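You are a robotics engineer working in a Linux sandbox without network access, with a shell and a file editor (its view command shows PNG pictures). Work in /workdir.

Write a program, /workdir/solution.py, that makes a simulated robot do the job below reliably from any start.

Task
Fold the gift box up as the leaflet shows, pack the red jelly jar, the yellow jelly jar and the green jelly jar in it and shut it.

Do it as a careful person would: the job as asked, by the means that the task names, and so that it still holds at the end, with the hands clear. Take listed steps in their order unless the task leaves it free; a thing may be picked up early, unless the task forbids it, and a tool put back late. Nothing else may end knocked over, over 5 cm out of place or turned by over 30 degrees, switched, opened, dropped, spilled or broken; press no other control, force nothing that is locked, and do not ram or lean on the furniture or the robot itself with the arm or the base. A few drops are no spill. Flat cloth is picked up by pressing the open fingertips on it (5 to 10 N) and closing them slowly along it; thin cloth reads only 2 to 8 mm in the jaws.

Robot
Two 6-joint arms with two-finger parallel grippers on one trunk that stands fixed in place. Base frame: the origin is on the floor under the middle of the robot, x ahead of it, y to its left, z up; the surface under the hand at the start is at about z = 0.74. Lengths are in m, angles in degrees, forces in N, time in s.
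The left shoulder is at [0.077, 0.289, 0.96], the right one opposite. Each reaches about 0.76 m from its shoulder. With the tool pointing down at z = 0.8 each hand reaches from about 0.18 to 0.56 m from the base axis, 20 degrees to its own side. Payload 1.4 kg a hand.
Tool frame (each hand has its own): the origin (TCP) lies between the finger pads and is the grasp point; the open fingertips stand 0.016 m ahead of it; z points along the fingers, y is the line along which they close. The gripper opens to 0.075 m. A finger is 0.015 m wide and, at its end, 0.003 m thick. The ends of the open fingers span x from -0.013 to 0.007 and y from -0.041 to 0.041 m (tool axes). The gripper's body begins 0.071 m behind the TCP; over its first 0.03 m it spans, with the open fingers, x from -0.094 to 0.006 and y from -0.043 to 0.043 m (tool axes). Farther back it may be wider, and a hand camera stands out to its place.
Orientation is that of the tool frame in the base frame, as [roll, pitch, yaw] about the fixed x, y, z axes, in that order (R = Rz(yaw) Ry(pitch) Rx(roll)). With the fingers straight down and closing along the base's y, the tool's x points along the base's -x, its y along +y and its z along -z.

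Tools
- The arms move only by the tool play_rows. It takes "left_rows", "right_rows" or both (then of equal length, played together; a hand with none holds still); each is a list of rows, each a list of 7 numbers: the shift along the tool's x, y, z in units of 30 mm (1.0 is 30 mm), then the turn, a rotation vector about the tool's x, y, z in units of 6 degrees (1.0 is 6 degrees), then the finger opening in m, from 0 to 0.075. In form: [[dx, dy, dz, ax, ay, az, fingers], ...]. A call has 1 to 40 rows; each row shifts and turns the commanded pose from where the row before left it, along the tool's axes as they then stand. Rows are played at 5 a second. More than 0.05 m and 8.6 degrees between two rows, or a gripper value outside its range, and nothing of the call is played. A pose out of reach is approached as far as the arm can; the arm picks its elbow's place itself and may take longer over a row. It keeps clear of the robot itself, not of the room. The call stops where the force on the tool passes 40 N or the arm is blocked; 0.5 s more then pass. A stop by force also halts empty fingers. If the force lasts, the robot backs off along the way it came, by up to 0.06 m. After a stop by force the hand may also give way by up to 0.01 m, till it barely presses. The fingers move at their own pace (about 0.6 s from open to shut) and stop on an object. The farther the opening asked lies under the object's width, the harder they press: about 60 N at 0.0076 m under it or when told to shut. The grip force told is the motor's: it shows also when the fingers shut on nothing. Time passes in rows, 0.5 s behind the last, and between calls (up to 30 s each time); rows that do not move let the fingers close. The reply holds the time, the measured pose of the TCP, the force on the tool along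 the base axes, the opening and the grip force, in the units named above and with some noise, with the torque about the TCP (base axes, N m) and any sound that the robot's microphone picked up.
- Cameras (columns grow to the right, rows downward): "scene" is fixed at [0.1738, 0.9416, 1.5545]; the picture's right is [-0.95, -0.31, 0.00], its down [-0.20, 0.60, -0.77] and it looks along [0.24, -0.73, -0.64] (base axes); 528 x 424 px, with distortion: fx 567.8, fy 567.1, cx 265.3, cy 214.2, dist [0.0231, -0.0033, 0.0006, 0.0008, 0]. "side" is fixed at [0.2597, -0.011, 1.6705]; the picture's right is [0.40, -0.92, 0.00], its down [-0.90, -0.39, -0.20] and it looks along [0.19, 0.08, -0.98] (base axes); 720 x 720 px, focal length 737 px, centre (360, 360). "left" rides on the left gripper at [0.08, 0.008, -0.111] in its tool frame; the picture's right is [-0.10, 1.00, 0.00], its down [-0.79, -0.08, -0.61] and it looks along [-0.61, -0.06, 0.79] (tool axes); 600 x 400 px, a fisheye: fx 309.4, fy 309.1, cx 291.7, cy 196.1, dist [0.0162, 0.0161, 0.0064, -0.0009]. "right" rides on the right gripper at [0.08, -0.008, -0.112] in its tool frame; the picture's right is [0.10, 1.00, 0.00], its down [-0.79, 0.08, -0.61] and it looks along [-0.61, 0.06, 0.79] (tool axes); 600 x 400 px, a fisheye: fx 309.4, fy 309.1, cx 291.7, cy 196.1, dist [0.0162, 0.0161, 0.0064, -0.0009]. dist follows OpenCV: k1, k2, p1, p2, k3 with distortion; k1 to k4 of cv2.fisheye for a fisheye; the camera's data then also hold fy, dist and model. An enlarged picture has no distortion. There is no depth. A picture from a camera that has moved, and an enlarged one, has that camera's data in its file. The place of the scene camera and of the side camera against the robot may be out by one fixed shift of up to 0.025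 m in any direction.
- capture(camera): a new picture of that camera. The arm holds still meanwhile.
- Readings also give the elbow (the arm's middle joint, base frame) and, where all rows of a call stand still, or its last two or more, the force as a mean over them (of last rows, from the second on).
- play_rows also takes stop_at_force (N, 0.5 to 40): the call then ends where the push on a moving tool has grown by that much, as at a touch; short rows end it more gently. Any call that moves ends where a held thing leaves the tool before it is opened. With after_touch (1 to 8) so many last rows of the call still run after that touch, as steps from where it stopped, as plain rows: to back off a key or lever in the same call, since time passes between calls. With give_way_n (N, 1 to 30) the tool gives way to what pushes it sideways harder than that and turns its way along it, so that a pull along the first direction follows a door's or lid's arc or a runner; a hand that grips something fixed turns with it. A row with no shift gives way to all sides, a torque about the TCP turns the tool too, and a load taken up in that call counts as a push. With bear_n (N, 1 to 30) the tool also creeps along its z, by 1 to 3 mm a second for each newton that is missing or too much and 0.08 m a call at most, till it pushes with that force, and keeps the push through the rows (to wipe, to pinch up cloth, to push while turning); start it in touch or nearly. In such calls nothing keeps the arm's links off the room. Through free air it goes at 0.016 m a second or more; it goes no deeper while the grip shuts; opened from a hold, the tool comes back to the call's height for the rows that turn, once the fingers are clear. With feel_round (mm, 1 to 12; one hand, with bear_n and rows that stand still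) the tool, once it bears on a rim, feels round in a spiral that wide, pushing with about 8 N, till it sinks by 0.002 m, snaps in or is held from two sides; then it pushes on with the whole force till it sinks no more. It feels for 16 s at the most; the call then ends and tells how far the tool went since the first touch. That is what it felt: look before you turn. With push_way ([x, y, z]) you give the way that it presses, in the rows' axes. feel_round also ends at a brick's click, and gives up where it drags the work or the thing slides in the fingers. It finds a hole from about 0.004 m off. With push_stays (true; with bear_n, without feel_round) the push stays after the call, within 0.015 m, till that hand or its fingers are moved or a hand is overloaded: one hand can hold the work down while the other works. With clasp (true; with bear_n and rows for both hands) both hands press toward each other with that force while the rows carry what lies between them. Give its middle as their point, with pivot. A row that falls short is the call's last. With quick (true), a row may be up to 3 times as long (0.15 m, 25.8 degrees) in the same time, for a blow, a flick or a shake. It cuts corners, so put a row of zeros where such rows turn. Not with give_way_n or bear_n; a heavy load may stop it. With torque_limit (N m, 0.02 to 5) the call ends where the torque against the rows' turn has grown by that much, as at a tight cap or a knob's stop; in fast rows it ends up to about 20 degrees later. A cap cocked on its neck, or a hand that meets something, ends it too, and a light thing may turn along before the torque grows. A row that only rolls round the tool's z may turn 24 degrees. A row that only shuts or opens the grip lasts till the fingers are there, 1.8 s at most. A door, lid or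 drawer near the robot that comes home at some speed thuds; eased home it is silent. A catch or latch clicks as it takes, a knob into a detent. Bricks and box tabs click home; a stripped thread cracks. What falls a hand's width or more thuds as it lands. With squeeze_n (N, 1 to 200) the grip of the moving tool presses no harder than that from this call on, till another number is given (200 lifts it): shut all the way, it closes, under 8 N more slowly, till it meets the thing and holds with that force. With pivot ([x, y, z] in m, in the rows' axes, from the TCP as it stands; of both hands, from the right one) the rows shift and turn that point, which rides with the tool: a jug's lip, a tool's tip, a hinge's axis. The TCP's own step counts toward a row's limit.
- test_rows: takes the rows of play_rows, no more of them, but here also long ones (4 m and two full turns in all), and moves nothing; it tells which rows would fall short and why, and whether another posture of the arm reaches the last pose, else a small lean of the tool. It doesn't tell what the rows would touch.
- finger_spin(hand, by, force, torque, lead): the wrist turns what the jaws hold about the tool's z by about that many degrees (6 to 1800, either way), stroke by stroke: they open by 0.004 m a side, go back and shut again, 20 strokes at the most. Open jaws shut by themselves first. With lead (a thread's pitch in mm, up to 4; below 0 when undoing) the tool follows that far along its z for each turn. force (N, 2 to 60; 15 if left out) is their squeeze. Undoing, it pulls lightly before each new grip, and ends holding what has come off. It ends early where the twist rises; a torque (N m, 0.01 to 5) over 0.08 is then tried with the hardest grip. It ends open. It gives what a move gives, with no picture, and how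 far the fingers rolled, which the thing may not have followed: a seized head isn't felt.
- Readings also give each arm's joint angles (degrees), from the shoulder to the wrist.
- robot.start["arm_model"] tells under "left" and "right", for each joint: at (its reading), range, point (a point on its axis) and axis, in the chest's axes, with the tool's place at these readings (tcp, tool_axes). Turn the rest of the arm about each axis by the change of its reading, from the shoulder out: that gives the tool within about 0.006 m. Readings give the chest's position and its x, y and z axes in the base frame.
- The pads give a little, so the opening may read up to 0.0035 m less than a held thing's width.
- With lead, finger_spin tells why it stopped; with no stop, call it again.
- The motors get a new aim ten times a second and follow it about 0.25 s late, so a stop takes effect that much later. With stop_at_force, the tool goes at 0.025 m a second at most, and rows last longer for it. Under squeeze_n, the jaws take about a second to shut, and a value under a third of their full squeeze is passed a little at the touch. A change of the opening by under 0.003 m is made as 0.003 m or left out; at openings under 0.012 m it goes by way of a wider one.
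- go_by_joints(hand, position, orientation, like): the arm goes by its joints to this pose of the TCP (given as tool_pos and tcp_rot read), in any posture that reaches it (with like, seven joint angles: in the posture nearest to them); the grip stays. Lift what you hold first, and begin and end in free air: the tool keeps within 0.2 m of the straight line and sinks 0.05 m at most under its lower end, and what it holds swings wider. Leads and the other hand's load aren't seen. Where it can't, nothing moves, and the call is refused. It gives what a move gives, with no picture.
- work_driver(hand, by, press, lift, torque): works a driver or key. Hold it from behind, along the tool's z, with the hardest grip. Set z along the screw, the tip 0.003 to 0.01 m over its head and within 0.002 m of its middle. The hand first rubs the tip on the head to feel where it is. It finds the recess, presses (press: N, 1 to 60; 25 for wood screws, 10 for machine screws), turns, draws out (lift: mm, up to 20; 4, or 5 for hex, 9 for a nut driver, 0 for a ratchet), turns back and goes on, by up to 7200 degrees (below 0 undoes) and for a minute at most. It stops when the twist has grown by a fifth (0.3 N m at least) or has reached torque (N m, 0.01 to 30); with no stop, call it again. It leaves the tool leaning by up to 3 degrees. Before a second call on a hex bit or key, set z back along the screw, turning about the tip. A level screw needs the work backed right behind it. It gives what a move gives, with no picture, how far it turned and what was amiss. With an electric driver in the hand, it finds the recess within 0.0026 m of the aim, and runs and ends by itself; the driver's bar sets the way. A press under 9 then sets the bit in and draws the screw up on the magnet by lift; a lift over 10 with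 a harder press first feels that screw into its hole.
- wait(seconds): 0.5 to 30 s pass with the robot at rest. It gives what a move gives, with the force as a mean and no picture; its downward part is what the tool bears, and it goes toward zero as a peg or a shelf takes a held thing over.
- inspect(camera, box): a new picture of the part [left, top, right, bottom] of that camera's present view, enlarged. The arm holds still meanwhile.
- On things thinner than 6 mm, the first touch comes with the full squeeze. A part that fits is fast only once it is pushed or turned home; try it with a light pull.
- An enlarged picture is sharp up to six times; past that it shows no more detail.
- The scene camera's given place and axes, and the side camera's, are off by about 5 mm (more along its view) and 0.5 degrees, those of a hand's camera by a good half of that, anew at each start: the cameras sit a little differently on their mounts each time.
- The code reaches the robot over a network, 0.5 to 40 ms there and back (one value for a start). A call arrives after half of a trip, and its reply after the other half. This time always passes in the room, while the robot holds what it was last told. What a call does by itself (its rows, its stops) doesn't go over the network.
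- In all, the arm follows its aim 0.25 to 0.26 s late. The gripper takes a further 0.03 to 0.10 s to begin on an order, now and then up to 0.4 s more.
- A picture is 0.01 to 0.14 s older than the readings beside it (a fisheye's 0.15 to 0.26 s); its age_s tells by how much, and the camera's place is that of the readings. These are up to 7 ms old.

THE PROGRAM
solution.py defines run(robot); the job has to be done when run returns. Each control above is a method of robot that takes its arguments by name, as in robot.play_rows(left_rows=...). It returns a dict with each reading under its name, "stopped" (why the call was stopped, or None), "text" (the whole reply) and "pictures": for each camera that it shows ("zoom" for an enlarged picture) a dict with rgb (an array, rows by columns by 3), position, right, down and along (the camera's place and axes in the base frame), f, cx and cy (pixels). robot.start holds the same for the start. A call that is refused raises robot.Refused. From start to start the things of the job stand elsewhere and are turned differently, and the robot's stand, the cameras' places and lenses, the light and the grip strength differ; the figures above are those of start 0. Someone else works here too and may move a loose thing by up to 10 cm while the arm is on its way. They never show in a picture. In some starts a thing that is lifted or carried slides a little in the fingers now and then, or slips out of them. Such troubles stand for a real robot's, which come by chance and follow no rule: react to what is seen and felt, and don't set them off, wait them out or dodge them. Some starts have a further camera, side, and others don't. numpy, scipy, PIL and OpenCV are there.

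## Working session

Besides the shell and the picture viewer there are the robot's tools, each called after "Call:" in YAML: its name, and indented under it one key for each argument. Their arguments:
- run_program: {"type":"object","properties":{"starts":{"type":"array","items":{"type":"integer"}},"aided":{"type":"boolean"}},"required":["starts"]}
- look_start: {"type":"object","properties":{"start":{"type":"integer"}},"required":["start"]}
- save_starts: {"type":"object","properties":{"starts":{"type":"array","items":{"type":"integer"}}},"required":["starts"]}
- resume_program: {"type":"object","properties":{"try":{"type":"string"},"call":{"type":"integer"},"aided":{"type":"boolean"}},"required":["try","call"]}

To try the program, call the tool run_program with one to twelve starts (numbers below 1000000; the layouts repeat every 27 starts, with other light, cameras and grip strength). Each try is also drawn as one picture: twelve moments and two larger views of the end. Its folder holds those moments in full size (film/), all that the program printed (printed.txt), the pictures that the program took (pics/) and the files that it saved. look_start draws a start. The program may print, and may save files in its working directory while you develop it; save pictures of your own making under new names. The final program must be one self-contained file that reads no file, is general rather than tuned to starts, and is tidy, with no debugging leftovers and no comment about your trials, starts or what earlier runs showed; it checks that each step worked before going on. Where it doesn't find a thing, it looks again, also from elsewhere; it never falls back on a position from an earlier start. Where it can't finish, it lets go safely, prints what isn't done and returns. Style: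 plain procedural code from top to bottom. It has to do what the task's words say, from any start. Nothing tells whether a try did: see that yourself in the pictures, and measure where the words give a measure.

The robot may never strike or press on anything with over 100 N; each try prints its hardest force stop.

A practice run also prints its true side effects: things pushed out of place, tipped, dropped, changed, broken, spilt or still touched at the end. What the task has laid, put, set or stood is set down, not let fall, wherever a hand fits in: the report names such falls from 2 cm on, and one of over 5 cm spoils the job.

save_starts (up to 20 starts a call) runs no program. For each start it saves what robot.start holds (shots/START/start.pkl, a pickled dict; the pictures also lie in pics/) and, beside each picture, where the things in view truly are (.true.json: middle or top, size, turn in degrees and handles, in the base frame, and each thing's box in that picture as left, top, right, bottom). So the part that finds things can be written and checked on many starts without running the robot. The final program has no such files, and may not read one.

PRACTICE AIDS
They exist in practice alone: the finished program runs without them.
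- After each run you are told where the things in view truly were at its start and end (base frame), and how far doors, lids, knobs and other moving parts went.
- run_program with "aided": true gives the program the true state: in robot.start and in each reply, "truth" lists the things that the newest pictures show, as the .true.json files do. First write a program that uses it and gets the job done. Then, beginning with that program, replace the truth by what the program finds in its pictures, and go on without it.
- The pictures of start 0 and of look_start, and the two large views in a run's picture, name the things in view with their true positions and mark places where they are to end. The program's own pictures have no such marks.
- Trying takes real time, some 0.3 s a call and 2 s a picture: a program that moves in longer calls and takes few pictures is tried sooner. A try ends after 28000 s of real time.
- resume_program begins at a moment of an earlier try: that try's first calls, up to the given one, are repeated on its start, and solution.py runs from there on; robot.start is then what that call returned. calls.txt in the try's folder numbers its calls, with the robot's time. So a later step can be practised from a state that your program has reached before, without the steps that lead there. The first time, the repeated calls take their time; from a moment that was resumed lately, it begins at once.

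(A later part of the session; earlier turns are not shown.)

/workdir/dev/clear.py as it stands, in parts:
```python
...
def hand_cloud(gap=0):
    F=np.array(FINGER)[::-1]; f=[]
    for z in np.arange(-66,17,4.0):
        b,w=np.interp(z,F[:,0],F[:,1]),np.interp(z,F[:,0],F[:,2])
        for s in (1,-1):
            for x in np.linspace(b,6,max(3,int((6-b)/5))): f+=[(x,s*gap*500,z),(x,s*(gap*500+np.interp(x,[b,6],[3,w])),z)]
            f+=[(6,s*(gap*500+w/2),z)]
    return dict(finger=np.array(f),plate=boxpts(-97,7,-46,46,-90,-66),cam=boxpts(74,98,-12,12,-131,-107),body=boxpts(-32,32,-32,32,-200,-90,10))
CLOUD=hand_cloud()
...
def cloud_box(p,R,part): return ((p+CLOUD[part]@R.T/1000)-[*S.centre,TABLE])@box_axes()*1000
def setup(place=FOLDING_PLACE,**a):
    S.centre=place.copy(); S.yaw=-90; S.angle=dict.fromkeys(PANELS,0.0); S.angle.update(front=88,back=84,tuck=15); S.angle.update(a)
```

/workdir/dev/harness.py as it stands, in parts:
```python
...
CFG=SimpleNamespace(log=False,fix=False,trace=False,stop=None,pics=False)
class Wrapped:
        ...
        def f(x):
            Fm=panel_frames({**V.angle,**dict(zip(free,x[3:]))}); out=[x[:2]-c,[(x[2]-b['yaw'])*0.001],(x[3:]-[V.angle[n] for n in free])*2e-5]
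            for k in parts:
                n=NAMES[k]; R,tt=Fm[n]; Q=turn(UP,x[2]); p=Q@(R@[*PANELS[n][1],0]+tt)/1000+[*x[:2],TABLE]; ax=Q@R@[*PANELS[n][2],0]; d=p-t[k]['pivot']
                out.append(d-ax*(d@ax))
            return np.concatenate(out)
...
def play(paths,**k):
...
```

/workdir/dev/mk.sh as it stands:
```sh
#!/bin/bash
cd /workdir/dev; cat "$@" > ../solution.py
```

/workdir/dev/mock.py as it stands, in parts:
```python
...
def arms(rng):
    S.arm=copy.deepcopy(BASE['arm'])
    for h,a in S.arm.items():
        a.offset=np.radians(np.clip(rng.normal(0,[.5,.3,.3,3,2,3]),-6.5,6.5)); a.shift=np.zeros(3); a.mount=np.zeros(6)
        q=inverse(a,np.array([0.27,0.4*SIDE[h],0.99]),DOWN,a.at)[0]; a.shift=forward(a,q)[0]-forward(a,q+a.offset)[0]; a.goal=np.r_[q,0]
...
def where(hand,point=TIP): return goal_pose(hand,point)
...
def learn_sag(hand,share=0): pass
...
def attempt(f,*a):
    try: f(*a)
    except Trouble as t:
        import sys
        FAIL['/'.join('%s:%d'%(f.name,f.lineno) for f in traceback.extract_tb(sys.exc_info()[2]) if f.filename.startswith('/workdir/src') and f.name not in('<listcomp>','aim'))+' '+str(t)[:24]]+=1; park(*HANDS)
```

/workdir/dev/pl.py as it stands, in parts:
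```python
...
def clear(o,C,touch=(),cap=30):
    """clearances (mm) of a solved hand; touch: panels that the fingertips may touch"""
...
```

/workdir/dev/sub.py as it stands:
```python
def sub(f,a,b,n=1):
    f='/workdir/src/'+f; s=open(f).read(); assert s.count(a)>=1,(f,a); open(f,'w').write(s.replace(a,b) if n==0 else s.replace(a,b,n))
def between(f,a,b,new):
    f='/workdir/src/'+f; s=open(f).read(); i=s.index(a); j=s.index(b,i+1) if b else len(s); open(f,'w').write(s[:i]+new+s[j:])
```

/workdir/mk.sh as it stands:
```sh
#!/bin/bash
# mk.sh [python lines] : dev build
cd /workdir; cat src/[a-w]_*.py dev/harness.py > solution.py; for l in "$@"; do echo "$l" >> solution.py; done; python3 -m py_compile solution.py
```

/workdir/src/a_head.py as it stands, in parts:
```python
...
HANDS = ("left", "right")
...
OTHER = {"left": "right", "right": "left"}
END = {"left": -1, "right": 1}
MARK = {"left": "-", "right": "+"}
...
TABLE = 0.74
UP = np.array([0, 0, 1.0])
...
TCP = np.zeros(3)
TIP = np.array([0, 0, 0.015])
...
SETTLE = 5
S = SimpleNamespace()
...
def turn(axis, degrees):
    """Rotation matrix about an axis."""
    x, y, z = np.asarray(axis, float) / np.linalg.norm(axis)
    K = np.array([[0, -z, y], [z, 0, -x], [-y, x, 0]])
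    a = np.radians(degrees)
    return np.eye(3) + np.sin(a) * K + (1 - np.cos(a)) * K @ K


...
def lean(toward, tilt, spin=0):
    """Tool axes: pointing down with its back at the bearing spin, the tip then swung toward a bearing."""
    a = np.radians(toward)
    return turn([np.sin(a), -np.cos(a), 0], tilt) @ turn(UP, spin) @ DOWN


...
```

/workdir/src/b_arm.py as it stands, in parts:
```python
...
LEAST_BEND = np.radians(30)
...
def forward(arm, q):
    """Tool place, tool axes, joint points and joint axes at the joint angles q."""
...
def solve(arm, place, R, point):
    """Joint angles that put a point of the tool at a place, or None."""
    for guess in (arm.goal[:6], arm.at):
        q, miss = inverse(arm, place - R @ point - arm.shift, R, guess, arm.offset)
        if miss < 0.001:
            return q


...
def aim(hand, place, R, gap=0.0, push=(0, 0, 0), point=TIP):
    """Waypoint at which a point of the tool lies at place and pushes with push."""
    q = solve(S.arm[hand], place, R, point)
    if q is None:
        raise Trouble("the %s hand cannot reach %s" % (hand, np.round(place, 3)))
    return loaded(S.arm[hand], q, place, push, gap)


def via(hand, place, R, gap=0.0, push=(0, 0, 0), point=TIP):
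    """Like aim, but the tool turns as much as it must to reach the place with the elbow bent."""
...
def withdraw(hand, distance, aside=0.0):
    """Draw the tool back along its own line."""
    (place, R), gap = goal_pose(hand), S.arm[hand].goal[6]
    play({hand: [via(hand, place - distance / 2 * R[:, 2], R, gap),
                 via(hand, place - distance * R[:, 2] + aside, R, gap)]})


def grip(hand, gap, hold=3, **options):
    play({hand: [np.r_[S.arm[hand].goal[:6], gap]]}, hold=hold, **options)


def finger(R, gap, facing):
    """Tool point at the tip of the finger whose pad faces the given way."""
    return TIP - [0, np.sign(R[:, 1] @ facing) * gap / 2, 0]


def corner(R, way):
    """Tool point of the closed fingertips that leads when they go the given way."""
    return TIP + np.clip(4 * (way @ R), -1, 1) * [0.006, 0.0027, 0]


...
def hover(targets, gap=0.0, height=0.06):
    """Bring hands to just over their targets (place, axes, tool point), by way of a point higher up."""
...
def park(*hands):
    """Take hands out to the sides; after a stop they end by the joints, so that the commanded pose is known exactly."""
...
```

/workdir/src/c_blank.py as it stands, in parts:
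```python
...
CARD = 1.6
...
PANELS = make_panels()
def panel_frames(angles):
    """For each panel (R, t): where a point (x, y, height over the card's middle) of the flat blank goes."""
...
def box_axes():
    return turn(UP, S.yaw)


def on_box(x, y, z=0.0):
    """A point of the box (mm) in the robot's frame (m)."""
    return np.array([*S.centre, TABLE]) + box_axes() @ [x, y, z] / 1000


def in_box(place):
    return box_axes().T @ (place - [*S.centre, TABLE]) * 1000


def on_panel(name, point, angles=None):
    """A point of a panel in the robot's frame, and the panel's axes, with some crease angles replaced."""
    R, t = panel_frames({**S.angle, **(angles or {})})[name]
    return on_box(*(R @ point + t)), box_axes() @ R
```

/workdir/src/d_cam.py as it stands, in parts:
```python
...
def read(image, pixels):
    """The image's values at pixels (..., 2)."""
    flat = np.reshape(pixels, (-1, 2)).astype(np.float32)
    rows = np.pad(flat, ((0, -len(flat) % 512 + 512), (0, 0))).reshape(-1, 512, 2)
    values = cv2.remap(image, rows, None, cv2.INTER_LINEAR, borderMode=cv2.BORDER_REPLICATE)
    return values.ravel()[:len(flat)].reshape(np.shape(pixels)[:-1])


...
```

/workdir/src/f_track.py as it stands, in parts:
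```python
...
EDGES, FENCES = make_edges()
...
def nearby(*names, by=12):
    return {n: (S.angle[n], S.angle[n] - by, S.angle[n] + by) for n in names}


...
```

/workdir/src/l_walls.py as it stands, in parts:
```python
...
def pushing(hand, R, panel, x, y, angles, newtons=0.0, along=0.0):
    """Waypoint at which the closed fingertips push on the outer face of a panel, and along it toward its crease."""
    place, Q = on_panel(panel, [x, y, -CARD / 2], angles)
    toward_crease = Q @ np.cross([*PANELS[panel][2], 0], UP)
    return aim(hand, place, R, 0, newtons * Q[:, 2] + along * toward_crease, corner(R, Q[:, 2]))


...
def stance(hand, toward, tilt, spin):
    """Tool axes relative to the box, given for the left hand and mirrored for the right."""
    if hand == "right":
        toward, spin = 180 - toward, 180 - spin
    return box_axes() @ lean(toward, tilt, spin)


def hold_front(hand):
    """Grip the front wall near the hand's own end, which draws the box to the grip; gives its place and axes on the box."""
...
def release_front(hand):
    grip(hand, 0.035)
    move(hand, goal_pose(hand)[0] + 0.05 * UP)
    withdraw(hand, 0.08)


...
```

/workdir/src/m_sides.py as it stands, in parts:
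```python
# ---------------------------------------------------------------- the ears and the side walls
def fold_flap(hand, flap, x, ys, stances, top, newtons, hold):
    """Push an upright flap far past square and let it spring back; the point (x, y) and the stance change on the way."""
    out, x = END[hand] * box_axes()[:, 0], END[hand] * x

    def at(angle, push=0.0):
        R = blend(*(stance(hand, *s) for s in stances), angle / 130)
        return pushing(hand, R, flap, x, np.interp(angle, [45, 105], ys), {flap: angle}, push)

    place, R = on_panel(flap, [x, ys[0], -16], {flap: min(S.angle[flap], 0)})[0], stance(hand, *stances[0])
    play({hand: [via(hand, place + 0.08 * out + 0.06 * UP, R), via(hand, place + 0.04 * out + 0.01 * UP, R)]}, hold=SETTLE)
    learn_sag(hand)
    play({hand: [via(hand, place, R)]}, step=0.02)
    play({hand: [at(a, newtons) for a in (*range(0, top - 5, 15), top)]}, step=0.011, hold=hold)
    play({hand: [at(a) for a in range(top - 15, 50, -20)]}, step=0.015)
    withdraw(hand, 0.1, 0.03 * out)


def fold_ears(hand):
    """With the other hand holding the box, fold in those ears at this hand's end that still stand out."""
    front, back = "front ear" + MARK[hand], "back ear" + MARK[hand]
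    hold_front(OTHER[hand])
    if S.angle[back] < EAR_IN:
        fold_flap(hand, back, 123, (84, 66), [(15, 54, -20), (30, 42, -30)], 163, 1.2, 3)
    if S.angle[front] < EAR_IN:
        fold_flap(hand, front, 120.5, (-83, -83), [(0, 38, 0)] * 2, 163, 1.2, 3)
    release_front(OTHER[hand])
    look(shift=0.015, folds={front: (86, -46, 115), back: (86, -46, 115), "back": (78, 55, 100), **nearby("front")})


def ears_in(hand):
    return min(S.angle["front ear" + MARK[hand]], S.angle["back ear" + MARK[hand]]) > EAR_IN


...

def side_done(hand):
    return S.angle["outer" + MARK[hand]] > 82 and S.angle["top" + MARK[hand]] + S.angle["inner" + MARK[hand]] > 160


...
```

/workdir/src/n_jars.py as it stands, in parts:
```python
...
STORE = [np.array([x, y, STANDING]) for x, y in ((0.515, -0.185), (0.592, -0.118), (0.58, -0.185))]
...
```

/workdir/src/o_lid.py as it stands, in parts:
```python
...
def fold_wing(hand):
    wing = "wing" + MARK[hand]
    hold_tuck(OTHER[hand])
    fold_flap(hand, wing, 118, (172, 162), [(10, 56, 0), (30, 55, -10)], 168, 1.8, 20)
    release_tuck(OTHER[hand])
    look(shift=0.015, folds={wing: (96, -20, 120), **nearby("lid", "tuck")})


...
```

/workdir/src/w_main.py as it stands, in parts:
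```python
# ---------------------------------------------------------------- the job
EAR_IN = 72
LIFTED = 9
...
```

```bash
cd /workdir && cat dev/mock.py | head -40; grep -n "FINGER" src/*.py | head -4; cat > dev/c5.py <<'EOF'
exec(open('/workdir/dev/clear.py').read())
arms(np.random.default_rng(0))
for a in S.arm.values(): a.offset*=0; a.shift*=0
IDX={n:i for i,n in enumerate(PANELS)}
def dp(FR,n,P):
    Q,t=FR[n]; L=(P-t)@Q; f=FENCES[IDX[n]]; return np.maximum((L[:,:2]@f[:,:2].T-f[:,2]).max(1),-19),L[:,2]
def ev(keys,behind=18,show=False,ik=True,tag=''):
    keys=np.array(keys,float); rows=[]
    for a,off,dx,dz in [(0,-behind,40,10),(0,-behind,0,0),(0,-behind/2,0,0)]+[(a,-1,0,0) for a in (0,10,20,30,45,60,75,90,110,135,163)]:
        x,y,*st=[np.interp(a,keys[:,0],c) for c in keys.T[1:]]
        FR=panel_frames({**S.angle,'back ear+':a}); room=[]
        for hand in HANDS[0 if ik else 1:]:
            R=stance(hand,*st); e=END[hand]; fl='back ear'+MARK[hand]; RR,t=panel_frames({**S.angle,fl:a})[fl]
            place=on_box(*(RR@[e*x,y,off]+t+[e*dx,0,dz])); p=place-R@(corner(R,box_axes()@RR[:,2]) if off>-5 else TIP)
            if ik:
                q=solve(S.arm[hand],p,R,TCP); room.append(-1 if q is None else np.degrees(min((q-S.arm[hand].range[:,0]).min(),(S.arm[hand].range[:,1]-q).min(),q[2]-LEAST_BEND)))
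        pl=cloud_box(p,R,'plate'); fi=cloud_box(p,R,'finger'); cam=cloud_box(p,R,'cam'); both=np.vstack([pl,fi,cam])
        o,h=dp(FR,'back ear+',fi); ear=np.maximum(o,-h)[CLOUD['finger'][:,2]<4].min()
        cj=min(np.hypot(np.maximum(np.hypot(*(both[:,:2]-in_box(j)[:2]).T)-20,0),np.maximum(both[:,2]-42,0)).min() for j in STORE)
        F2=panel_frames({**S.angle,'front ear+':86})
        rows.append([ear]+[np.hypot(np.maximum(o,0),h).min() for o,h in [dp(FR,n,both) for n in O]+[dp(F2,'front ear+',both)]]+[cj,np.vstack([pl,cam])[:,2].min(),min(room) if ik else 99])
    rows=np.array(rows).T
    if show:
        print(tag,keys.astype(int).tolist())
        for n,r in zip(['self',*O,'fe86','jar','table','room'],rows):
            if r.min()<25: print('   %-11s'%n,np.int32(np.round(np.minimum(r,99))))
    return rows
O=('wing+','lid','back','front','front ear+')
np.set_printoptions(linewidth=200)
setup(back=85)
if __name__=='__main__':
    ev([(0,123,84,15,54,-20),(45,123,84,20,50,-23),(105,123,66,27,44,-28),(130,123,66,30,42,-30)],16,True,tag='now')
    ev([(0,125,84,-5,60,-5),(45,123,84,35,58,30),(100,123,70,42,48,0),(163,123,66,35,42,-25)],18,True,tag='rot')
    ev([(0,125,86,0,61,0),(45,123,84,35,56,20),(100,123,70,42,48,0),(163,123,66,40,42,-20)],18,True,tag='rot')
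EOF
python3 dev/c5.py
```

```text
exec(open('/workdir/dev/rec.py').read())
import traceback,copy,collections
np.set_printoptions(precision=3,suppress=True,linewidth=190)
BASE=pickle.load(open('/workdir/state/075_start12_470.pkl','rb'))
LOG=collections.defaultdict(lambda:[999,999,0,0]); FAIL=collections.Counter()
def who():
    return '/'.join('%s:%d'%(f.name,f.lineno) for f in traceback.extract_stack() if f.filename.startswith('/workdir/src') and f.name not in('play','move','line','<listcomp>','<dictcomp>','via','aim','until','<lambda>'))[-48:]
def arms(rng):
    S.arm=copy.deepcopy(BASE['arm'])
    for h,a in S.arm.items():
        a.offset=np.radians(np.clip(rng.normal(0,[.5,.3,.3,3,2,3]),-6.5,6.5)); a.shift=np.zeros(3); a.mount=np.zeros(6)
        q=inverse(a,np.array([0.27,0.4*SIDE[h],0.99]),DOWN,a.at)[0]; a.shift=forward(a,q)[0]-forward(a,q+a.offset)[0]; a.goal=np.r_[q,0]
_via=via
def via(hand,place,R,gap=0.0,push=(0,0,0),point=TIP):
    w=_via(hand,place,R,gap,push,point)
    if not np.any(push):
        a=S.arm[hand]; p,Q=forward(a,w[:6]+a.offset)[:2]; L=LOG[who()]
        L[2]=max(L[2],np.degrees(np.linalg.norm(rotvec(Q@R.T)))); L[3]=max(L[3],1000*np.linalg.norm(p+a.shift+Q@point-place))
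    return w
PATH=[]
def play(paths,step=0.03,hold=0,**o):
    L=LOG[who()]
    for h,p in paths.items():
        a=S.arm[h]
        for w in p:
            L[0]=min(L[0],np.degrees(w[2])); L[1]=min(L[1],np.degrees(np.minimum(w[:6]-a.range[:,0],a.range[:,1]-w[:6]).min())); PATH.append((h,a.goal,w,who())); a.goal=w
def where(hand,point=TIP): return goal_pose(hand,point)
def land(hand,place,R,point=TIP): play({hand:[aim(hand,place,R,S.arm[hand].goal[6],point=point)]}); return place
def learn_sag(hand,share=0): pass
def force(hand): return np.zeros(3)
HOLD=[0.0015]
def opening(hand): return max(S.arm[hand].goal[6],HOLD[0])
def look(shift=0,swing=0,folds={}): S.angle.update({k:v[0] for k,v in folds.items()}); park(*HANDS)
def report(elbow=30,room=2,dev=4):
    for k,L in LOG.items():
        if L[0]<elbow or L[1]<room or L[2]>dev or L[3]>3: print('%-50s elbow %3.0f room %4.1f dev %4.1f miss %.0f'%(k,*L))
    for k,v in FAIL.items(): print('FAIL',v,k)
def attempt(f,*a):
    try: f(*a)
    except Trouble as t:
src/d_cam.py:4:FINGER = [(16, -6, 3), (-12, -33, 10), (-42, -62, 21), (-66, -95, 28)]
src/d_cam.py:73:        rings = [[(x, side * (gap * 500 + y), z) for x in (back, 7) for y in (0, wide)] for z, back, wide in FINGER]
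now [[0, 123, 84, 15, 54, -20], [45, 123, 84, 20, 50, -23], [105, 123, 66, 27, 44, -28], [130, 123, 66, 30, 42, -30]]
   self        [29  2 -2 -2 -2 -1  1  1  0 -2 -1  3  8  5]
   wing+       [35 10 12 14 18 22 25 28 28 27 26 25 21 12]
   lid         [76 37 35 39 38 37 36 35 35 39 41 38 29 14]
   back        [70 31 30 33 32 31 31 31 30 30 29 26 20 11]
   front       [87 63 60 58 55 53 48 45 39 32 26 17  8  7]
   front ear+  [95 71 67 66 61 57 53 48 38 28 19  9  3  8]
   fe86        [90 61 56 55 51 46 40 32 21 11  3  1  4  4]
   jar         [24 29 31 33 37 40 42 45 44 44 43 42 45 43]
   room        [13 22 22 21 21 22 22 23 24 25 25 26 27 28]
rot [[0, 125, 84, -5, 60, -5], [45, 123, 84, 35, 58, 30], [100, 123, 70, 42, 48, 0], [163, 123, 66, 35, 42, -25]]
   self        [34 11  3  1  1  0  0  0  0 -1 -2  1  6  6]
   wing+       [42 12  6  8 10 17 23 28 30 39 42 39 26 15]
   lid         [80 41 39 40 39 39 39 38 35 38 42 44 33 17]
   back        [74 36 33 34 34 33 33 33 32 31 30 29 20 11]
   front       [99 99 99 99 90 77 66 46 34 27 19 11  5  6]
   front ear+  [99 99 97 94 78 61 46 29 21 15  9  3  1  9]
   fe86        [99 79 71 67 61 56 50 40 28 17  9  0  0  2]
   jar         [13 24 25 23 25 27 34 55 66 77 89 82 60 51]
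   table       [18  8  9  7  8  9 11 12 17 25 35 44 45 48]
   room        [ 8 18 18 18 27 30 36 36 34 33 33 34 39 34]
rot [[0, 125, 86, 0, 61, 0], [45, 123, 84, 35, 56, 20], [100, 123, 70, 42, 48, 0], [163, 123, 66, 40, 42, -20]]
   self        [36 10  3  1  2  0  0  0  0 -1 -2  1  6  6]
   wing+       [42 12  7  8 12 20 23 28 34 41 42 40 29 18]
   lid         [79 41 39 39 40 40 39 37 35 39 43 44 35 20]
   back        [74 36 33 33 34 34 34 32 31 31 30 29 21 10]
   front       [99 99 99 99 86 73 60 43 33 25 20 11  5  5]
   front ear+  [99 99 92 88 74 59 46 29 22 15  9  3  0  8]
   fe86        [99 80 72 67 62 56 49 37 26 16  8  0  1  2]
   jar         [14 24 24 24 27 31 39 59 69 80 90 84 67 58]
   table       [18  8  8  7  9 10 13 19 24 30 37 44 45 48]
   room        [16 25 25 25 27 32 38 36 34 33 33 34 38 39]
```

```bash
cd /workdir && cat > dev/c6.py <<'EOF'
__name__='x'; exec(open('/workdir/dev/c5.py').read())
import sys
from scipy.optimize import minimize
A=[0,45,105,163]
def keys(v): return [(a,*k) for a,k in zip(A,np.reshape(v[:20],(4,5)))]
def cost(v):
    K=np.array(keys(v)); c=0
    for back in (86,78):
        S.angle['back']=back
        r=ev(K,v[20],ik=False)
        sl=slice(None) if back==86 else slice(8,None)
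        need=[np.r_[14,14,0,[1.5]*11],14,14,9,9,6,6,14,14]
        for row,n,w in zip(r,need,[2,2,1,1,1,.5,.5,1,1.5]): c+=w*(np.maximum(n-row,0)[sl]**2).sum()
    c+=30*(np.maximum(K[:,1]-124,0)**2).sum()+30*(np.maximum(119-K[:,1],0)**2).sum()+10*(np.maximum(K[:,2]-86,0)**2).sum()+10*(np.maximum(64-K[:,2],0)**2).sum()
    c+=0.2*np.maximum(K[2:,2]-70,0).sum()**2
    c+=0.002*(np.diff(K[:,3:],axis=0)**2).sum()+(np.maximum(K[:,3]-55,0)**2).sum()+np.maximum(v[20]-24,0)**2
    return c
rng=np.random.default_rng(int(sys.argv[1]))
v=np.r_[124,84,0,58,-5,123,84,35,56,20,123,70,42,48,0,123,66,40,42,-20,18]+rng.normal(0,1,21)*np.r_[[1,2,6,2,15]*4,1]
r=minimize(cost,v,method='L-BFGS-B',options=dict(eps=0.3,maxiter=40))
S.angle['back']=86; print('cost %.0f behind %.0f'%(r.fun,r.x[20])); ev(np.round(keys(r.x)),r.x[20],True)
EOF
nproc; for i in 1 2 3 4; do OMP_NUM_THREADS=1 timeout 500 python3 dev/c6.py $i > /tmp/o$i.txt 2>&1 & done; wait; cat /tmp/o[1-4].txt
```

```text
2
cost 243 behind 21
 [[0, 124, 86, -5, 60, 13], [45, 124, 86, 39, 58, 23], [105, 123, 76, 35, 46, -6], [163, 124, 69, 38, 39, -24]]
   self        [35 12  4  1  1  0  2  1  2  1  1  1  6  5]
   wing+       [46 21 19 12  4 12 23 32 35 38 36 30 22 14]
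   lid         [79 42 38 35 36 38 39 39 36 37 40 40 30 14]
   back        [74 37 33 29 31 32 33 34 32 31 30 29 21 11]
   front       [99 99 99 99 98 80 62 41 33 29 24 17  9 10]
   front ear+  [99 99 99 97 78 60 44 25 22 20 16 10  6 12]
   fe86        [99 82 73 67 62 55 49 36 27 18 11  4  4  5]
   jar         [11 19 17 20 23 28 39 64 72 80 86 72 60 62]
   table       [21 11 12 16 14 13 13 15 24 33 42 52 53 55]
   room        [19 27 27 27 27 31 37 32 32 33 35 37 41 35]
cost 77 behind 21
 [[0, 124, 86, -31, 54, 26], [45, 124, 86, 51, 63, -20], [105, 124, 75, 18, 55, 7], [163, 122, 70, 38, 34, -37]]
   self        [32 18  7  3  2  1  0  0  0  2  2  4  6  5]
   wing+       [53 37 29 23 11 12 30 35 39 41 33 20 15 17]
   lid         [78 42 37 32 33 38 39 38 36 38 41 29 28 14]
   back        [73 37 32 27 28 33 33 33 33 32 30 31 20 11]
   front       [99 99 99 99 99 85 52 23 28 30 31 26 12 10]
   front ear+  [99 99 99 99 99 71 44 11 14 14 15 14 11 10]
   fe86        [99 82 73 67 62 55 44 20 18 15 13  8  6  9]
   jar         [13 14 18 23 21 28 51 88 80 76 72 71 45 69]
   table       [58 48 48 50 31 14 15 34 37 23 14 17 52 61]
   room        [-1 -1 -1 -1 20 29 36 12 24 28 36 43 40 21]
cost 83 behind 26
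 [[0, 124, 86, 1, 60, -35], [45, 124, 86, 39, 55, 63], [105, 124, 76, 31, 43, -12], [163, 121, 70, 38, 38, -27]]
   self        [34 11  4  0  0  1  1  1  2  2  0  1  6  5]
   wing+       [43 13 18 21 20 20 17 14 19 19 29 25 19 13]
   lid         [80 43 39 39 40 40 37 33 36 34 34 38 28 13]
   back        [75 38 33 33 34 34 32 29 32 31 31 29 19 10]
   front       [99 87 82 81 72 69 64 47 38 32 26 20 11 11]
   front ear+  [99 89 82 78 69 56 49 50 34 26 21 15 10 12]
   fe86        [99 76 66 62 58 55 49 37 29 20 12  5  7  7]
   jar         [12 21 23 23 34 35 41 63 68 73 85 63 57 62]
   table       [30 20 21 19 14 14 21 34 30 35 45 58 55 57]
   room        [-1 -1 -1 -1 24 34 41 40 39 39 40 40 37 31]
cost 305 behind 19
 [[0, 124, 86, 3, 61, -28], [45, 123, 86, 34, 53, 23], [105, 122, 82, 42, 43, -22], [163, 124, 71, 48, 39, -35]]
   self        [34  7  1  0  0  0  1  1  3  1  2  2  7  6]
   wing+       [42 13 17 22 21 20 20 21 30 36 36 36 30 28]
   lid         [79 40 38 39 39 39 38 37 34 35 37 35 30 24]
   back        [73 35 32 34 33 33 33 32 31 30 29 26 19 11]
   front       [99 80 77 78 68 63 56 46 37 30 24 18  8  1]
   front ear+  [99 86 81 77 68 58 47 34 29 25 21 14  5  4]
   fe86        [99 71 64 63 57 51 46 38 27 18 11  7  6  2]
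   jar         [18 24 22 24 32 44 48 60 75 88 80 78 77 78]
   table       [25 15 15 13 15 18 22 28 38 52 61 59 56 54]
   room        [-1  2  2  2 21 34 40 39 36 35 34 33 29 25]
```

```bash
cd /workdir && cat > dev/c7.py <<'EOF'
__name__='x'; exec(open('/workdir/dev/c5.py').read())
S.angle['back']=86
def start(x,y,st,behind):
    rows=[]
    for a,off,dx,dz in [(0,-behind,40,10),(0,-behind,20,5),(0,-behind,8,2),(0,-behind,0,0),(0,-behind/2,0,0),(0,-1,0,0),(12,-1,0,0),(24,-1,0,0)]:
        FR=panel_frames({**S.angle,'back ear+':a}); room=[]
        for hand in HANDS:
            R=stance(hand,*st); e=END[hand]; fl='back ear'+MARK[hand]; RR,t=panel_frames({**S.angle,fl:a})[fl]
            place=on_box(*(RR@[e*x,y,off]+t+[e*dx,0,dz])); p=place-R@(corner(R,box_axes()@RR[:,2]) if off>-5 else TIP)
            if dx in(0,40) and off==-behind:
                q=solve(S.arm[hand],p,R,TCP); room.append(-1 if q is None else np.degrees(min((q-S.arm[hand].range[:,0]).min(),(S.arm[hand].range[:,1]-q).min(),q[2]-LEAST_BEND)))
        pl=cloud_box(p,R,'plate'); fi=cloud_box(p,R,'finger'); cam=cloud_box(p,R,'cam'); both=np.vstack([pl,fi,cam])
        o,h=dp(FR,'back ear+',fi); ear=(-h[o<6]).min() if off==-behind and (o<6).any() else 99
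        o,h=dp(FR,'wing+',both)
        cj=min(np.hypot(np.maximum(np.hypot(*(both[:,:2]-in_box(j)[:2]).T)-20,0),np.maximum(both[:,2]-42,0)).min() for j in STORE)
        rows.append([ear,np.hypot(np.maximum(o,0),h).min(),cj,cam[:,2].min(),min(room+[99])])
    return np.min(rows,0)
out=[]
for y in (86,90):
  for toward in (0,6,12,18):
    for tilt in (48,52,56,60):
      for spin in (-40,-30,-20,-10):
        for behind in (20,25):
          r=start(124,y,(toward,tilt,spin),behind)
          if r[4]>3: out.append((min(r[0],r[1]+2,r[2],r[3]),y,toward,tilt,spin,behind,np.int32(np.round(r))))
for o in sorted(out,key=lambda o:-o[0])[:14]: print('%.1f'%o[0],*o[1:])
print(start(123,84,(15,54,-20),16))
EOF
time python3 dev/c7.py
```

```text
10.2 86 12 60 -20 25 [10  8 18 16  9]
9.9 90 18 60 -20 25 [11  8 22 25 15]
8.7 86 18 56 -20 25 [ 9  7 21 31 15]
8.4 86 18 60 -20 25 [ 8 10 19 21 15]
8.2 90 12 60 -20 25 [13  6 20 20  9]
8.0 90 12 60 -20 20 [ 8  9 23 20  9]
7.8 86 6 60 -10 25 [15  6 16  8 13]
7.7 90 18 60 -10 20 [ 9  6 24 17 26]
7.7 90 12 56 -20 20 [ 8  6 25 31 10]
7.1 90 18 52 -30 25 [ 7  7 23 54  5]
7.0 86 12 60 -10 20 [ 8  5 19 10 20]
6.9 86 0 60 -10 25 [18  5 15  7  7]
6.8 86 6 60 -10 20 [10  5 18  8 13]
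6.8 90 18 56 -20 25 [12  5 23 35 15]
[ 0.669  9.79  24.59  32.123 12.863]
real	0m10.149s
user	0m9.546s
sys	0m0.184s
```

```bash
cd /workdir && cat > dev/c6.py <<'EOF'
__name__='x'; exec(open('/workdir/dev/c5.py').read())
S.angle['back']=86
ev([(0,122,84,-5,46,75),(45,122,84,40,46,100),(105,122,70,45,40,30),(163,122,66,40,38,-20)],22,True)
ev([(0,122,84,0,48,65),(45,122,84,42,48,85),(105,122,70,50,40,70),(163,122,66,55,36,70)],22,True)
ev([(0,122,84,-5,44,80),(50,122,84,42,44,105),(105,122,70,60,38,110),(163,122,66,65,36,110)],22,True)
EOF
python3 dev/c6.py
```

```text
 [[0, 122, 84, -5, 46, 75], [45, 122, 84, 40, 46, 100], [105, 122, 70, 45, 40, 30], [163, 122, 66, 40, 38, -20]]
   self        [31 14  4  0  0  0  0  0  0  2  0 -2  2  5]
   wing+       [53 18 16 16 15 14 13 13  5  5  1 14 24 12]
   lid         [79 41 38 38 38 37 37 35 29 23 20 11 28 13]
   back        [74 36 32 32 32 32 31 30 25 28 29 28 23 10]
   front       [99 99 99 99 99 96 84 67 53 36 21 12  6 10]
   front ear+  [99 99 99 99 91 81 74 64 54 36 23 11  3 13]
   fe86        [99 79 69 66 61 55 49 38 27 16 10  2  0  3]
   jar         [17 13 14 14 18 24 32 48 64 79 85 93 87 61]
   room        [21 29 32 33 41 43 47 48 47 45 44 44 45 38]
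 [[0, 122, 84, 0, 48, 65], [45, 122, 84, 42, 48, 85], [105, 122, 70, 50, 40, 70], [163, 122, 66, 55, 36, 70]]
   self        [31 12  2  0  0  0  0  0  0  1  4  2  0 -3]
   wing+       [55 19 16 15 12  8 10 11  8  3  1  0  0  0]
   lid         [80 41 38 37 37 36 35 33 29 18 19 13  0  0]
   back        [74 36 33 32 31 30 29 28 25 25 27 24 16  4]
   fe86        [99 79 69 66 61 55 49 36 26 16  4  0  7 16]
   jar         [15 11 12 13 20 30 41 60 68 77 85 94 99 99]
 [[0, 122, 84, -5, 44, 80], [50, 122, 84, 42, 44, 105], [105, 122, 70, 60, 38, 110], [163, 122, 66, 65, 36, 110]]
   self        [31 15  4  0  0  0  0  0  0  2  3  4  5  1]
   wing+       [51 15 13 13 13 12 12 12 11  7  3  0  0  0]
   lid         [79 40 38 38 38 38 37 36 33 31 28 17  2  0]
   back        [73 35 32 32 32 32 31 30 28 25 23 21 18  4]
   front       [99 99 99 99 99 99 88 68 59 50 42 32 24 30]
   front ear+  [99 99 99 99 95 86 79 65 53 44 37 26 18 26]
   fe86        [99 79 69 66 61 55 49 39 28 18 12  4  1  7]
   jar         [19 16 17 17 20 25 31 44 54 59 64 70 75 77]
   room        [22 29 32 33 43 44 48 51 46 44 44 45 47 52]
```

```bash
cd /workdir && cat > dev/c6.py <<'EOF'
__name__='x'; exec(open('/workdir/dev/c5.py').read())
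import sys
from scipy.optimize import minimize
A=[0,45,90,163]
def keys(v): return [(a,x,y,*k) for a,x,y,k in zip(A,[122]*4,[84,84,v[12],68],np.reshape(v[:12],(4,3)))]
def cost(v):
    K=np.array(keys(v)); S.angle['back']=85
    r=ev(K,22,ik=False); c=0
    need=[np.r_[14,14,0,[0]*11],np.r_[[20]*13,14],14,9,9,8,6,15,16]
    for row,n,w in zip(r,need,[2,1,1,1,1,.5,.5,1.5,1.5]): c+=w*(np.maximum(n-row,0)**2).sum()
    c+=0.002*(np.diff(K[:,3:],axis=0)**2).sum()+(np.maximum(K[:,3]-62,0)**2).sum()+10*max(v[12]-84,0)**2
    return c
rng=np.random.default_rng(int(sys.argv[1]))
v=np.r_[-5,48,70,42,52,75,52,50,10,40,38,-25,78]+rng.normal(0,1,13)*np.r_[[4,2,10]*4,2]
r=minimize(cost,v,method='L-BFGS-B',options=dict(eps=0.3,maxiter=60))
print('cost %.0f'%r.fun); ev(np.round(keys(r.x)),22,True)
EOF
for i in 1 2; do OMP_NUM_THREADS=1 timeout 500 python3 dev/c6.py $i > /tmp/o$i.txt 2>&1 & done; wait; cat /tmp/o[1-2].txt
```

```text
cost 78
 [[0, 122, 84, -5, 46, 79], [45, 122, 84, 35, 58, 82], [90, 122, 84, 44, 46, 12], [163, 122, 68, 38, 37, -26]]
   self        [31 14  4  0  0  0  0  0  1  2  2  1  5  5]
   wing+       [52 18 16 16 18 20 20 20 19 22 36 35 24 14]
   lid         [79 41 38 38 38 37 36 34 31 34 35 39 30 14]
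   back        [73 35 32 32 32 31 30 29 28 30 29 29 20 11]
   front       [99 99 99 99 99 97 82 58 39 30 24 18  9 11]
   front ear+  [99 99 99 99 91 79 70 57 41 25 20 12  9 12]
   fe86        [99 80 70 67 61 56 50 39 28 21 14  6  5  6]
   jar         [17 13 14 14 14 17 25 44 67 78 97 92 70 63]
   room        [21 29 32 33 38 37 38 44 40 37 36 38 42 33]
cost 81
 [[0, 122, 84, -10, 46, 77], [45, 122, 84, 39, 57, 85], [90, 122, 84, 46, 46, 13], [163, 122, 68, 39, 34, -32]]
   self        [30 15  4  1  0  0  0 -1  0  2  1  1  5  5]
   wing+       [53 19 16 16 18 19 19 21 20 24 36 36 24 16]
   lid         [79 41 38 38 38 37 36 35 31 34 35 39 29 14]
   back        [74 36 32 32 32 31 30 29 28 30 29 29 20 11]
   front       [99 99 99 99 99 98 81 54 35 26 22 17 10 10]
   front ear+  [99 99 99 99 95 81 69 56 39 23 19 12 10 12]
   fe86        [99 80 70 67 61 56 50 38 27 20 13  6  6  8]
   jar         [17 13 14 13 13 17 26 49 72 81 99 93 71 67]
   room        [11 18 22 23 38 37 39 41 38 36 36 38 42 26]
```

```bash
cd /workdir && cat > dev/x6.py <<'EOF'
_roll=roll_side
def roll_side(hand):
    CFG.log=True; _clinch_on[0]=True
    try: _roll(hand)
    finally: CFG.log=False
    print(' '*2100); raise SystemExit
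_clinch_on=[False]
_clinch=clinch
def clinch(*a):
    CFG.trace=True; play({a[0]:[S.arm[a[0]].goal]})
    try: return _clinch(*a)
    finally: CFG.trace=False; CFG.log=False
EOF
./mk.sh "$(cat dev/x6.py)"
```

```text
(no output)
```

Call:
resume_program:
  try: "100_start10"
  call: 385
  aided: true

```text
start 10: the program ran to its end; ended at 759 s after 36 calls; force stops 0; side effects: none; picture: runs/101_start10/film.png
truly, at the start (base frame, m): gift box middle [0.501, 0.097, 0.741], turned -130.0 degrees; red jelly jar middle [0.408, -0.158, 0.761], turned -5.0 degrees; gift box inside top [0.504, 0.094, 0.742], turned -130.0 degrees; yellow jelly jar middle [0.517, -0.159, 0.761], turned -148.0 degrees; green jelly jar middle [0.659, -0.159, 0.761], turned -140.0 degrees; gift box right front ear middle [0.369, 0.062, 0.741], turned to -0.0 degrees (shut 90.0, open 0.0); gift box front wall middle [0.44, 0.148, 0.741], turned to -0.0 degrees (shut 90.0, open 0.0); gift box right outer wall middle [0.423, 0.005, 0.741], turned to 0.0 degrees (shut 90.0, open 0.0); gift box right wall top middle [0.403, -0.019, 0.741], turned to -0.0 degrees (shut 90.0, open 0.0); gift box right inner wall middle [0.383, -0.043, 0.741], turned to -0.0 degrees (shut 90.0, open 0.0); gift box left front ear middle [0.512, 0.232, 0.741], turned to -0.0 degrees (shut 90.0, open 0.0); gift box right back ear middle [0.489, -0.039, 0.741], turned to -0.0 degrees (shut 90.0, open 0.0); gift box back wall middle [0.562, 0.045, 0.741], turned to 0.0 degrees (shut 90.0, open 0.0); gift box left outer wall middle [0.578, 0.188, 0.741], turned to 0.0 degrees (shut 90.0, open 0.0); gift box left wall top middle [0.598, 0.212, 0.741], turned to -0.0 degrees (shut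 90.0, open 0.0); gift box left inner wall middle [0.618, 0.236, 0.741], turned to -0.0 degrees (shut 90.0, open 0.0)
truly, at the end (base frame, m): gift box middle [0.419, 0.043, 0.741], turned -88.0 degrees; red jelly jar middle [0.594, -0.114, 0.761], turned -23.0 degrees; gift box inside top [0.423, 0.044, 0.742], turned -88.0 degrees; yellow jelly jar middle [0.515, -0.183, 0.761], turned -151.0 degrees; green jelly jar middle [0.578, -0.179, 0.761], turned -170.0 degrees; gift box left wall top middle [0.415, 0.17, 0.788], turned to 54.7 degrees (shut 90.0, open 0.0); gift box left inner wall middle [0.416, 0.145, 0.805], turned to 45.1 degrees (shut 90.0, open 0.0); gift box left lid wing middle [0.474, 0.149, 0.85], turned to 1.3 degrees (shut 90.0, open 0.0); gift box left outer wall middle [0.416, 0.153, 0.764], turned to 51.0 degrees (shut 90.0, open 0.0); gift box left front ear middle [0.387, 0.131, 0.769], turned to 88.5 degrees (shut 90.0, open 0.0); gift box right inner wall middle [0.425, -0.138, 0.742], turned to 0.5 degrees (shut 90.0, open 0.0); gift box left back ear middle [0.447, 0.134, 0.77], turned to 86.5 degrees (shut 90.0, open 0.0); gift box right wall top middle [0.424, -0.108, 0.742], turned to 0.7 degrees (shut 90.0, open 0.0); gift box tuck flap middle [0.478, 0.045, 0.924], turned to 10.8 degrees (shut 90.0, open 0.0); gift box right lid wing middle [0.479, -0.059, 0.85], turned to 5.1 degrees (shut 90.0, open 0.0); gift box right front ear middle [0.393, -0.049, 0.769], turned to 82.8 degrees (shut 90.0, open 0.0)
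truly, parts that move: gift box right front ear turns from 90 (shut) to 0 (open) degrees: -0 at the start, -27.7 to 163.8 on the way, 82.8 at the end; gift box front wall turns from 90 (shut) to 0 (open) degrees: -0 at the start, -0 to 149.1 on the way, 89.1 at the end; gift box right outer wall turns from 90 (shut) to 0 (open) degrees: 0 at the start, -1.8 to 3.2 on the way, 0.5 at the end; gift box right wall top turns from 90 (shut) to 0 (open) degrees: -0 at the start, -0 to 1.7 on the way, 0.7 at the end; gift box right inner wall turns from 90 (shut) to 0 (open) degrees: -0 at the start, -0.1 to 0.7 on the way, 0.5 at the end; gift box left front ear turns from 90 (shut) to 0 (open) degrees: -0 at the start, -27.7 to 168 on the way, 88.5 at the end; gift box right back ear turns from 90 (shut) to 0 (open) degrees: -0 at the start, -11.6 to 162.9 on the way, 84.9 at the end; gift box back wall turns from 90 (shut) to 0 (open) degrees: 0 at the start, -0.1 to 146.2 on the way, 85.5 at the end
] o30.0
      clinch:1959/clinch:1367 inner-=75 | c [421.  42.] -88.5 l F[ 0. -1.  0.] o30.0
      412 withdraw:300 l [-81. -51.  87.] lag[ 0. -0.  2.] F[-1.  0.  0.] o29.8
      clinch:1368/withdraw:300 bkE-=86 outer-=51 top-=55 inner-=45 | c [420.  42.] -88.4 l F[-1.  0.  0.] o29.8
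#27 roll_side  | c [420.  42.] -88.3 |  | err [-0.5  2.2] -0.1 wing+-5 top--44 inner-+46 sh 0.94 
      @421 t759
```

```bash
cd /workdir && grep -v '^ *$' runs/101_start10/printed.txt | cut -c1-170 | sed -n 6,40p; sed -n 396,404p runs/100_start10/calls.txt
```

```text
      390 hold_front:1239 r [ 58. -50.  39.] lag[-0.  1.  0.] F[-1. -0.  0.] o1.7
      391 roll_side:1345 r [ 64. -50.  42.] lag[ 3.  2. -0.] F[ 1.  1. -0.] o1.7
      392 hover:328 l [-226.  -19.   67.] lag[ 0. -0.  2.] F[0. 1. 0.] o0.0
      393 hover:329 l [-225.  -18.   12.] lag[1. 1. 1.] F[-2.  0.  0.] o0.0
      394 roll_side:1347 l [-199.  -17.    9.] lag[-1.  3.  1.] F[ 1.  0. -1.] o0.0
      395 roll_side:1348 l [-198.  -25.   13.] lag[-1.  3. -1.] F[ 1.  1. -2.] o0.0 r [ 62. -50.  40.] lag[1. 3. 4.] F[-2. -3.  4.] o1.7
      396 roll_side:1349 l [-94. -19.  98.] lag[-1.  0. -0.] F[ 1.  1. -0.] o0.0
      397 roll_side:1350 l [-81. -19.  22.] lag[15.  7.  3.] F[-1. -4.  4.] o18.7
      398 clinch:1958 l [-81. -20.  21.] lag[15.  7.  3.] F[ 0. -4.  5.] o18.7
      roll_side:1351/clinch:1958 bkE-=89 outer-=89 top-=100 inner-=65 | c [420.  42.] -88.2 l F[ 0. -4.  5.] o18.7
      400 clinch:1360 l [-81. -20.  21.] lag[16.  7.  3.] F[-1. -1.  4.] o14.4
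      clinch:1959/clinch:1360 top-=93 inner-=74 | c [420.  42.] -88.4 l F[-1. -1.  4.] o14.4
      402 clinch:1361 l [-81. -20.  21.] lag[16.  7.  3.] F[-1. -2.  5.] o14.6
      clinch:1959/clinch:1361  | c [420.  42.] -88.4 l F[-1. -2.  5.] o14.6
      404 clinch:1363 l [-81. -23.  16.] lag[16. 21. 13.] F[-3.  1. 26.] o14.9
      clinch:1959/clinch:1363  | c [420.  42.] -88.4 l F[-3.  1. 26.] o14.9
      406 clinch:1363 l [-82. -23.   9.] lag[19. 28. 14.] F[-1. -0. 26.] o16.6
      clinch:1959/clinch:1363  | c [420.  42.] -88.3 l F[-1. -0. 26.] o16.6
      408 clinch:1366 l [-78. -19.  14.] lag[4. 4. 5.] F[-0.  1.  5.] o16.1
      clinch:1959/clinch:1366 top-=86 inner-=81 | c [421.  42.] -88.5 l F[-0.  1.  5.] o16.1
      410 clinch:1367 l [-78. -19.  14.] lag[4. 4. 5.] F[ 0. -1.  0.] o30.0
      clinch:1959/clinch:1367 inner-=75 | c [421.  42.] -88.5 l F[ 0. -1.  0.] o30.0
      412 withdraw:300 l [-81. -51.  87.] lag[ 0. -0.  2.] F[-1.  0.  0.] o29.8
      clinch:1368/withdraw:300 bkE-=86 outer-=51 top-=55 inner-=45 | c [420.  42.] -88.4 l F[-1.  0.  0.] o29.8
#27 roll_side  | c [420.  42.] -88.3 |  | err [-0.5  2.2] -0.1 wing+-5 top--44 inner-+46 sh 0.94 
      @421 t759
396 725.8 s play_rows
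397 733.0 s play_rows
398 735.4 s play_rows
399 736.7 s play_rows
400 738.8 s play_rows
401 740.4 s play_rows
402 741.7 s play_rows
403 743.2 s play_rows
404 744.6 s play_rows
```

```bash
cd /workdir && python3 - <<'EOF'
exec(open('/workdir/dev/sub.py').read())
s=open('src/m_sides.py').read()
i=s.index('def fold_flap'); j=s.index('def ears_in')
s=s[:i]+'''# The way round each upright flap: at its angles, the y of the point pushed and the hand's stance.
FRONT_EAR_WAY = [(0, -83, 0, 38, 0)]
BACK_EAR_WAY = [(0, 84, -5, 47, 78), (45, 84, 36, 56, 82), (90, 82, 45, 46, 12), (160, 68, 39, 36, -28)]
WING_WAY = [(0, 172, 10, 56, 0), (45, 172, 17, 56, -3), (105, 162, 26, 55, -8), (130, 162, 30, 55, -10)]


def fold_flap(hand, flap, x, way, top, newtons, hold):
    """Push an upright flap far past square and let it spring back."""
    out, x, (angles, *columns) = END[hand] * box_axes()[:, 0], END[hand] * x, zip(*way)

    def at(angle, push=0.0):
        y, *pose = (np.interp(angle, angles, column) for column in columns)
        return pushing(hand, stance(hand, *pose), flap, x, y, {flap: angle}, push)

    place, R = on_panel(flap, [x, way[0][1], -20], {flap: min(S.angle[flap], 0)})[0], stance(hand, *way[0][2:])
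    play({hand: [via(hand, place + 0.08 * out + 0.07 * UP, R), via(hand, place + 0.04 * out + 0.015 * UP, R)]}, hold=SETTLE)
    learn_sag(hand)
    play({hand: [via(hand, place, R)]}, step=0.02)
    play({hand: [at(a, newtons) for a in (*range(0, top - 5, 15), top)]}, step=0.011, hold=hold)
    play({hand: [at(a) for a in range(top - 15, 80, -20)]}, step=0.015)
    withdraw(hand, 0.1, 0.03 * out)


def fold_ears(hand):
    """With the other hand holding the box, fold in those ears at this hand's end that still stand out."""
    front, back = "front ear" + MARK[hand], "back ear" + MARK[hand]
    hold_front(OTHER[hand])
    if S.angle[back] < EAR_IN:
        fold_flap(hand, back, 122, BACK_EAR_WAY, 165, 1.3, 10)
    fold_flap(hand, front, 120.5, FRONT_EAR_WAY, 166, 1.4, 10)
    release_front(OTHER[hand])
    look(shift=0.015, folds={front: (88, -46, 115), back: (88, -46, 115), "back": (76, 55, 100),
                             **nearby("front", "wing" + MARK[hand], by=18)})


'''+s[j:]
s=s.replace('''    """With the other hand holding the box, fold in those ears at this hand's end that still stand out."""''','''    """With the other hand holding the box, fold in the ears at this hand's end, the front one last."""''')
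i=s.index('def roll_side'); j=s.index('def side_done')
s=s[:i]+'''def roll_side(hand):
    """Raise the outer wall at this hand's end, roll the inner wall over the ears and press its tab home."""
    e, holder, y = END[hand], OTHER[hand], -4
    outer, top, inner = (name + MARK[hand] for name in ("outer", "top", "inner"))
    spot, axes = hold_front(holder)

    def tilted(degrees):
        pivot, Q = np.array([-e * 90.8, 0, 0]), turn([0, -e, 0], degrees)
        return aim(holder, on_box(*(pivot + Q @ (spot - pivot))) + 0.0006 * degrees * UP, box_axes() @ Q @ axes,
                   push=-2 * UP * (degrees == 0))

    def leaning(degrees):
        return box_axes() @ turn([0, e, 0], degrees) @ lean(90, 35 - 0.3 * degrees, 90)

    def raising(angle):
        return pushing(hand, leaning(50), outer, e * np.interp(angle, [10, 70], reach), y, {outer: angle}, 1)

    def rolling(angle, x):
        R, first = leaning(np.interp(angle, [0, 95], [50, 0])), min(0.8 * angle, 88)
        place, Q = on_panel(inner, [e * x, y, -CARD / 2], {outer: 90, top: first, inner: angle - first})
        gap = np.interp(angle, [10, 75], [0, 1]) * (np.interp(angle, [100, 130], [102, 97]) - e * in_box(place)[0]) / 1000
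        return aim(hand, place, R, gap, 2 * Q[:, 2], finger(R, gap + 0.003, e * box_axes()[:, 0]))

    curl = S.angle[top] + S.angle[inner]
    reach, over = (198, 188), [(a, np.interp(a, [70, 170], [188, DEEP])) for a in range(10, 171, 10)]
    if curl > 55:
        reach, over = (138, 141), [(0, 156), (curl, 159), (curl, 174)] + [s for s in over if s[0] > curl]
    R = leaning(50)
    point = corner(R, -UP)
    play({holder: [tilted(3.5)]}, step=0.01)
    hover({hand: (on_box(e * 226, y, 2), R, point)})
    play({hand: [aim(hand, on_box(e * x, y, 4), R, point=point) for x in (226, reach[0])]}, step=0.01)
    play({hand: [raising(8)], holder: [tilted(0)]}, step=0.01)
    play({hand: [raising(a) for a in (20, 32, 44, 56, 68, 80, 90)]}, step=0.02)
    play({hand: [rolling(*station) for station in over]}, step=0.005, squeeze_n=200)
    hidden = (90, 90, 90) if clinch(hand, leaning(0), e * 88, y) else (50, 0, 110)
    play({hand: [via(hand, on_box(e * 170, -40, 150), stance(hand, 0, 38, 0), 0.03)]})
    release_front(holder)
    look(shift=0.015, folds={outer: (hidden[0], 0, 95), top: hidden, inner: hidden, **nearby("front", "back")})


def clinch(hand, R, x, y):
    """Squeeze a rolled wall together and draw it down; tells whether its tab clicks into the base."""
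    clicks = S.clicks
    grip(hand, 0, hold=7, squeeze_n=35)
    grip(hand, 0, squeeze_n=11)
    for newtons, z in ((17, 9), (22, 6)):
        play({hand: [aim(hand, on_box(x, y, z), R, 0, -newtons * UP)]}, step=0.004, hold=2)
        if S.clicks > clicks:
            break
    play({hand: [aim(hand, where(hand)[0], R)]}, step=0.01)
    grip(hand, 0.03, squeeze_n=200)
    withdraw(hand, 0.08)
    return S.clicks > clicks


'''+s[j:]
s=s.replace("FRONT_EAR_WAY = ","DEEP = 200\nFRONT_EAR_WAY = ",1)
open('src/m_sides.py','w').write(s)
sub('o_lid.py','fold_flap(hand, wing, 118, (172, 162), [(10, 56, 0), (30, 55, -10)], 168, 1.8, 20)','fold_flap(hand, wing, 118, WING_WAY, 168, 1.8, 20)')
sub('w_main.py','EAR_IN = 72','EAR_IN = 77')
EOF
cat > dev/c8.py <<'EOF'
__name__='x'; exec(open('/workdir/dev/c5.py').read())
S.clicks=0
def scan(others,first=0):
    rows=collections.OrderedDict()
    for h,a,b,w in PATH[first:]:
        arm=S.arm[h]; p,R=forward(arm,b[:6])[:2]; C=hand_cloud(b[6]); P={k:((p+v@R.T/1000)-[*S.centre,TABLE])@box_axes()*1000 for k,v in C.items()}
        FR=panel_frames(S.angle); both=np.vstack([P['finger'],P['plate'],P['cam']])
        d=[np.hypot(np.maximum(o,0),hh).min() for o,hh in [dp(FR,n.replace('*',MARK[h]),both) for n in others]]
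        cj=min(np.hypot(np.maximum(np.hypot(*(both[:,:2]-in_box(j)[:2]).T)-20,0),np.maximum(both[:,2]-42,0)).min() for j in STORE)
        d+=[cj,np.vstack([P['plate'],P['cam']])[:,2].min(),np.degrees(min((b[:6]-arm.range[:,0]).min(),(arm.range[:,1]-b[:6]).min())),np.degrees(b[2]),both[:,1].min()]
        k=h[0]+w[-24:]; rows[k]=np.minimum(rows.get(k,999),d)
    print(' '*26,others,'jar table room elbow ymin')
    for k,v in rows.items(): print('%-26s'%k,np.int32(np.round(v)))
for hand in HANDS:
    setup(back=88,front=89,**{k+m:88 for k in('back ear','front ear') for m in '+-'}); park(*HANDS); n=len(PATH)
    look=lambda **k:0
    attempt(roll_side,hand); PATH[n:]=[p for p in PATH[n:] if p[0]==hand]; scan(('wing*','lid','front'),n)
EOF
python3 dev/c8.py
```

```text
Traceback (most recent call last):
  File "/workdir/dev/c8.py", line 15, in <module>
    setup(back=88,front=89,**{k+m:88 for k in('back ear','front ear') for m in '+-'}); park(*HANDS); n=len(PATH)
                                                                                       ~~~~^^^^^^^^
  File "/workdir/src/b_arm.py", line 288, in park
    if not arm.sure:
           ^^^^^^^^
AttributeError: 'types.SimpleNamespace' object has no attribute 'sure'
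```

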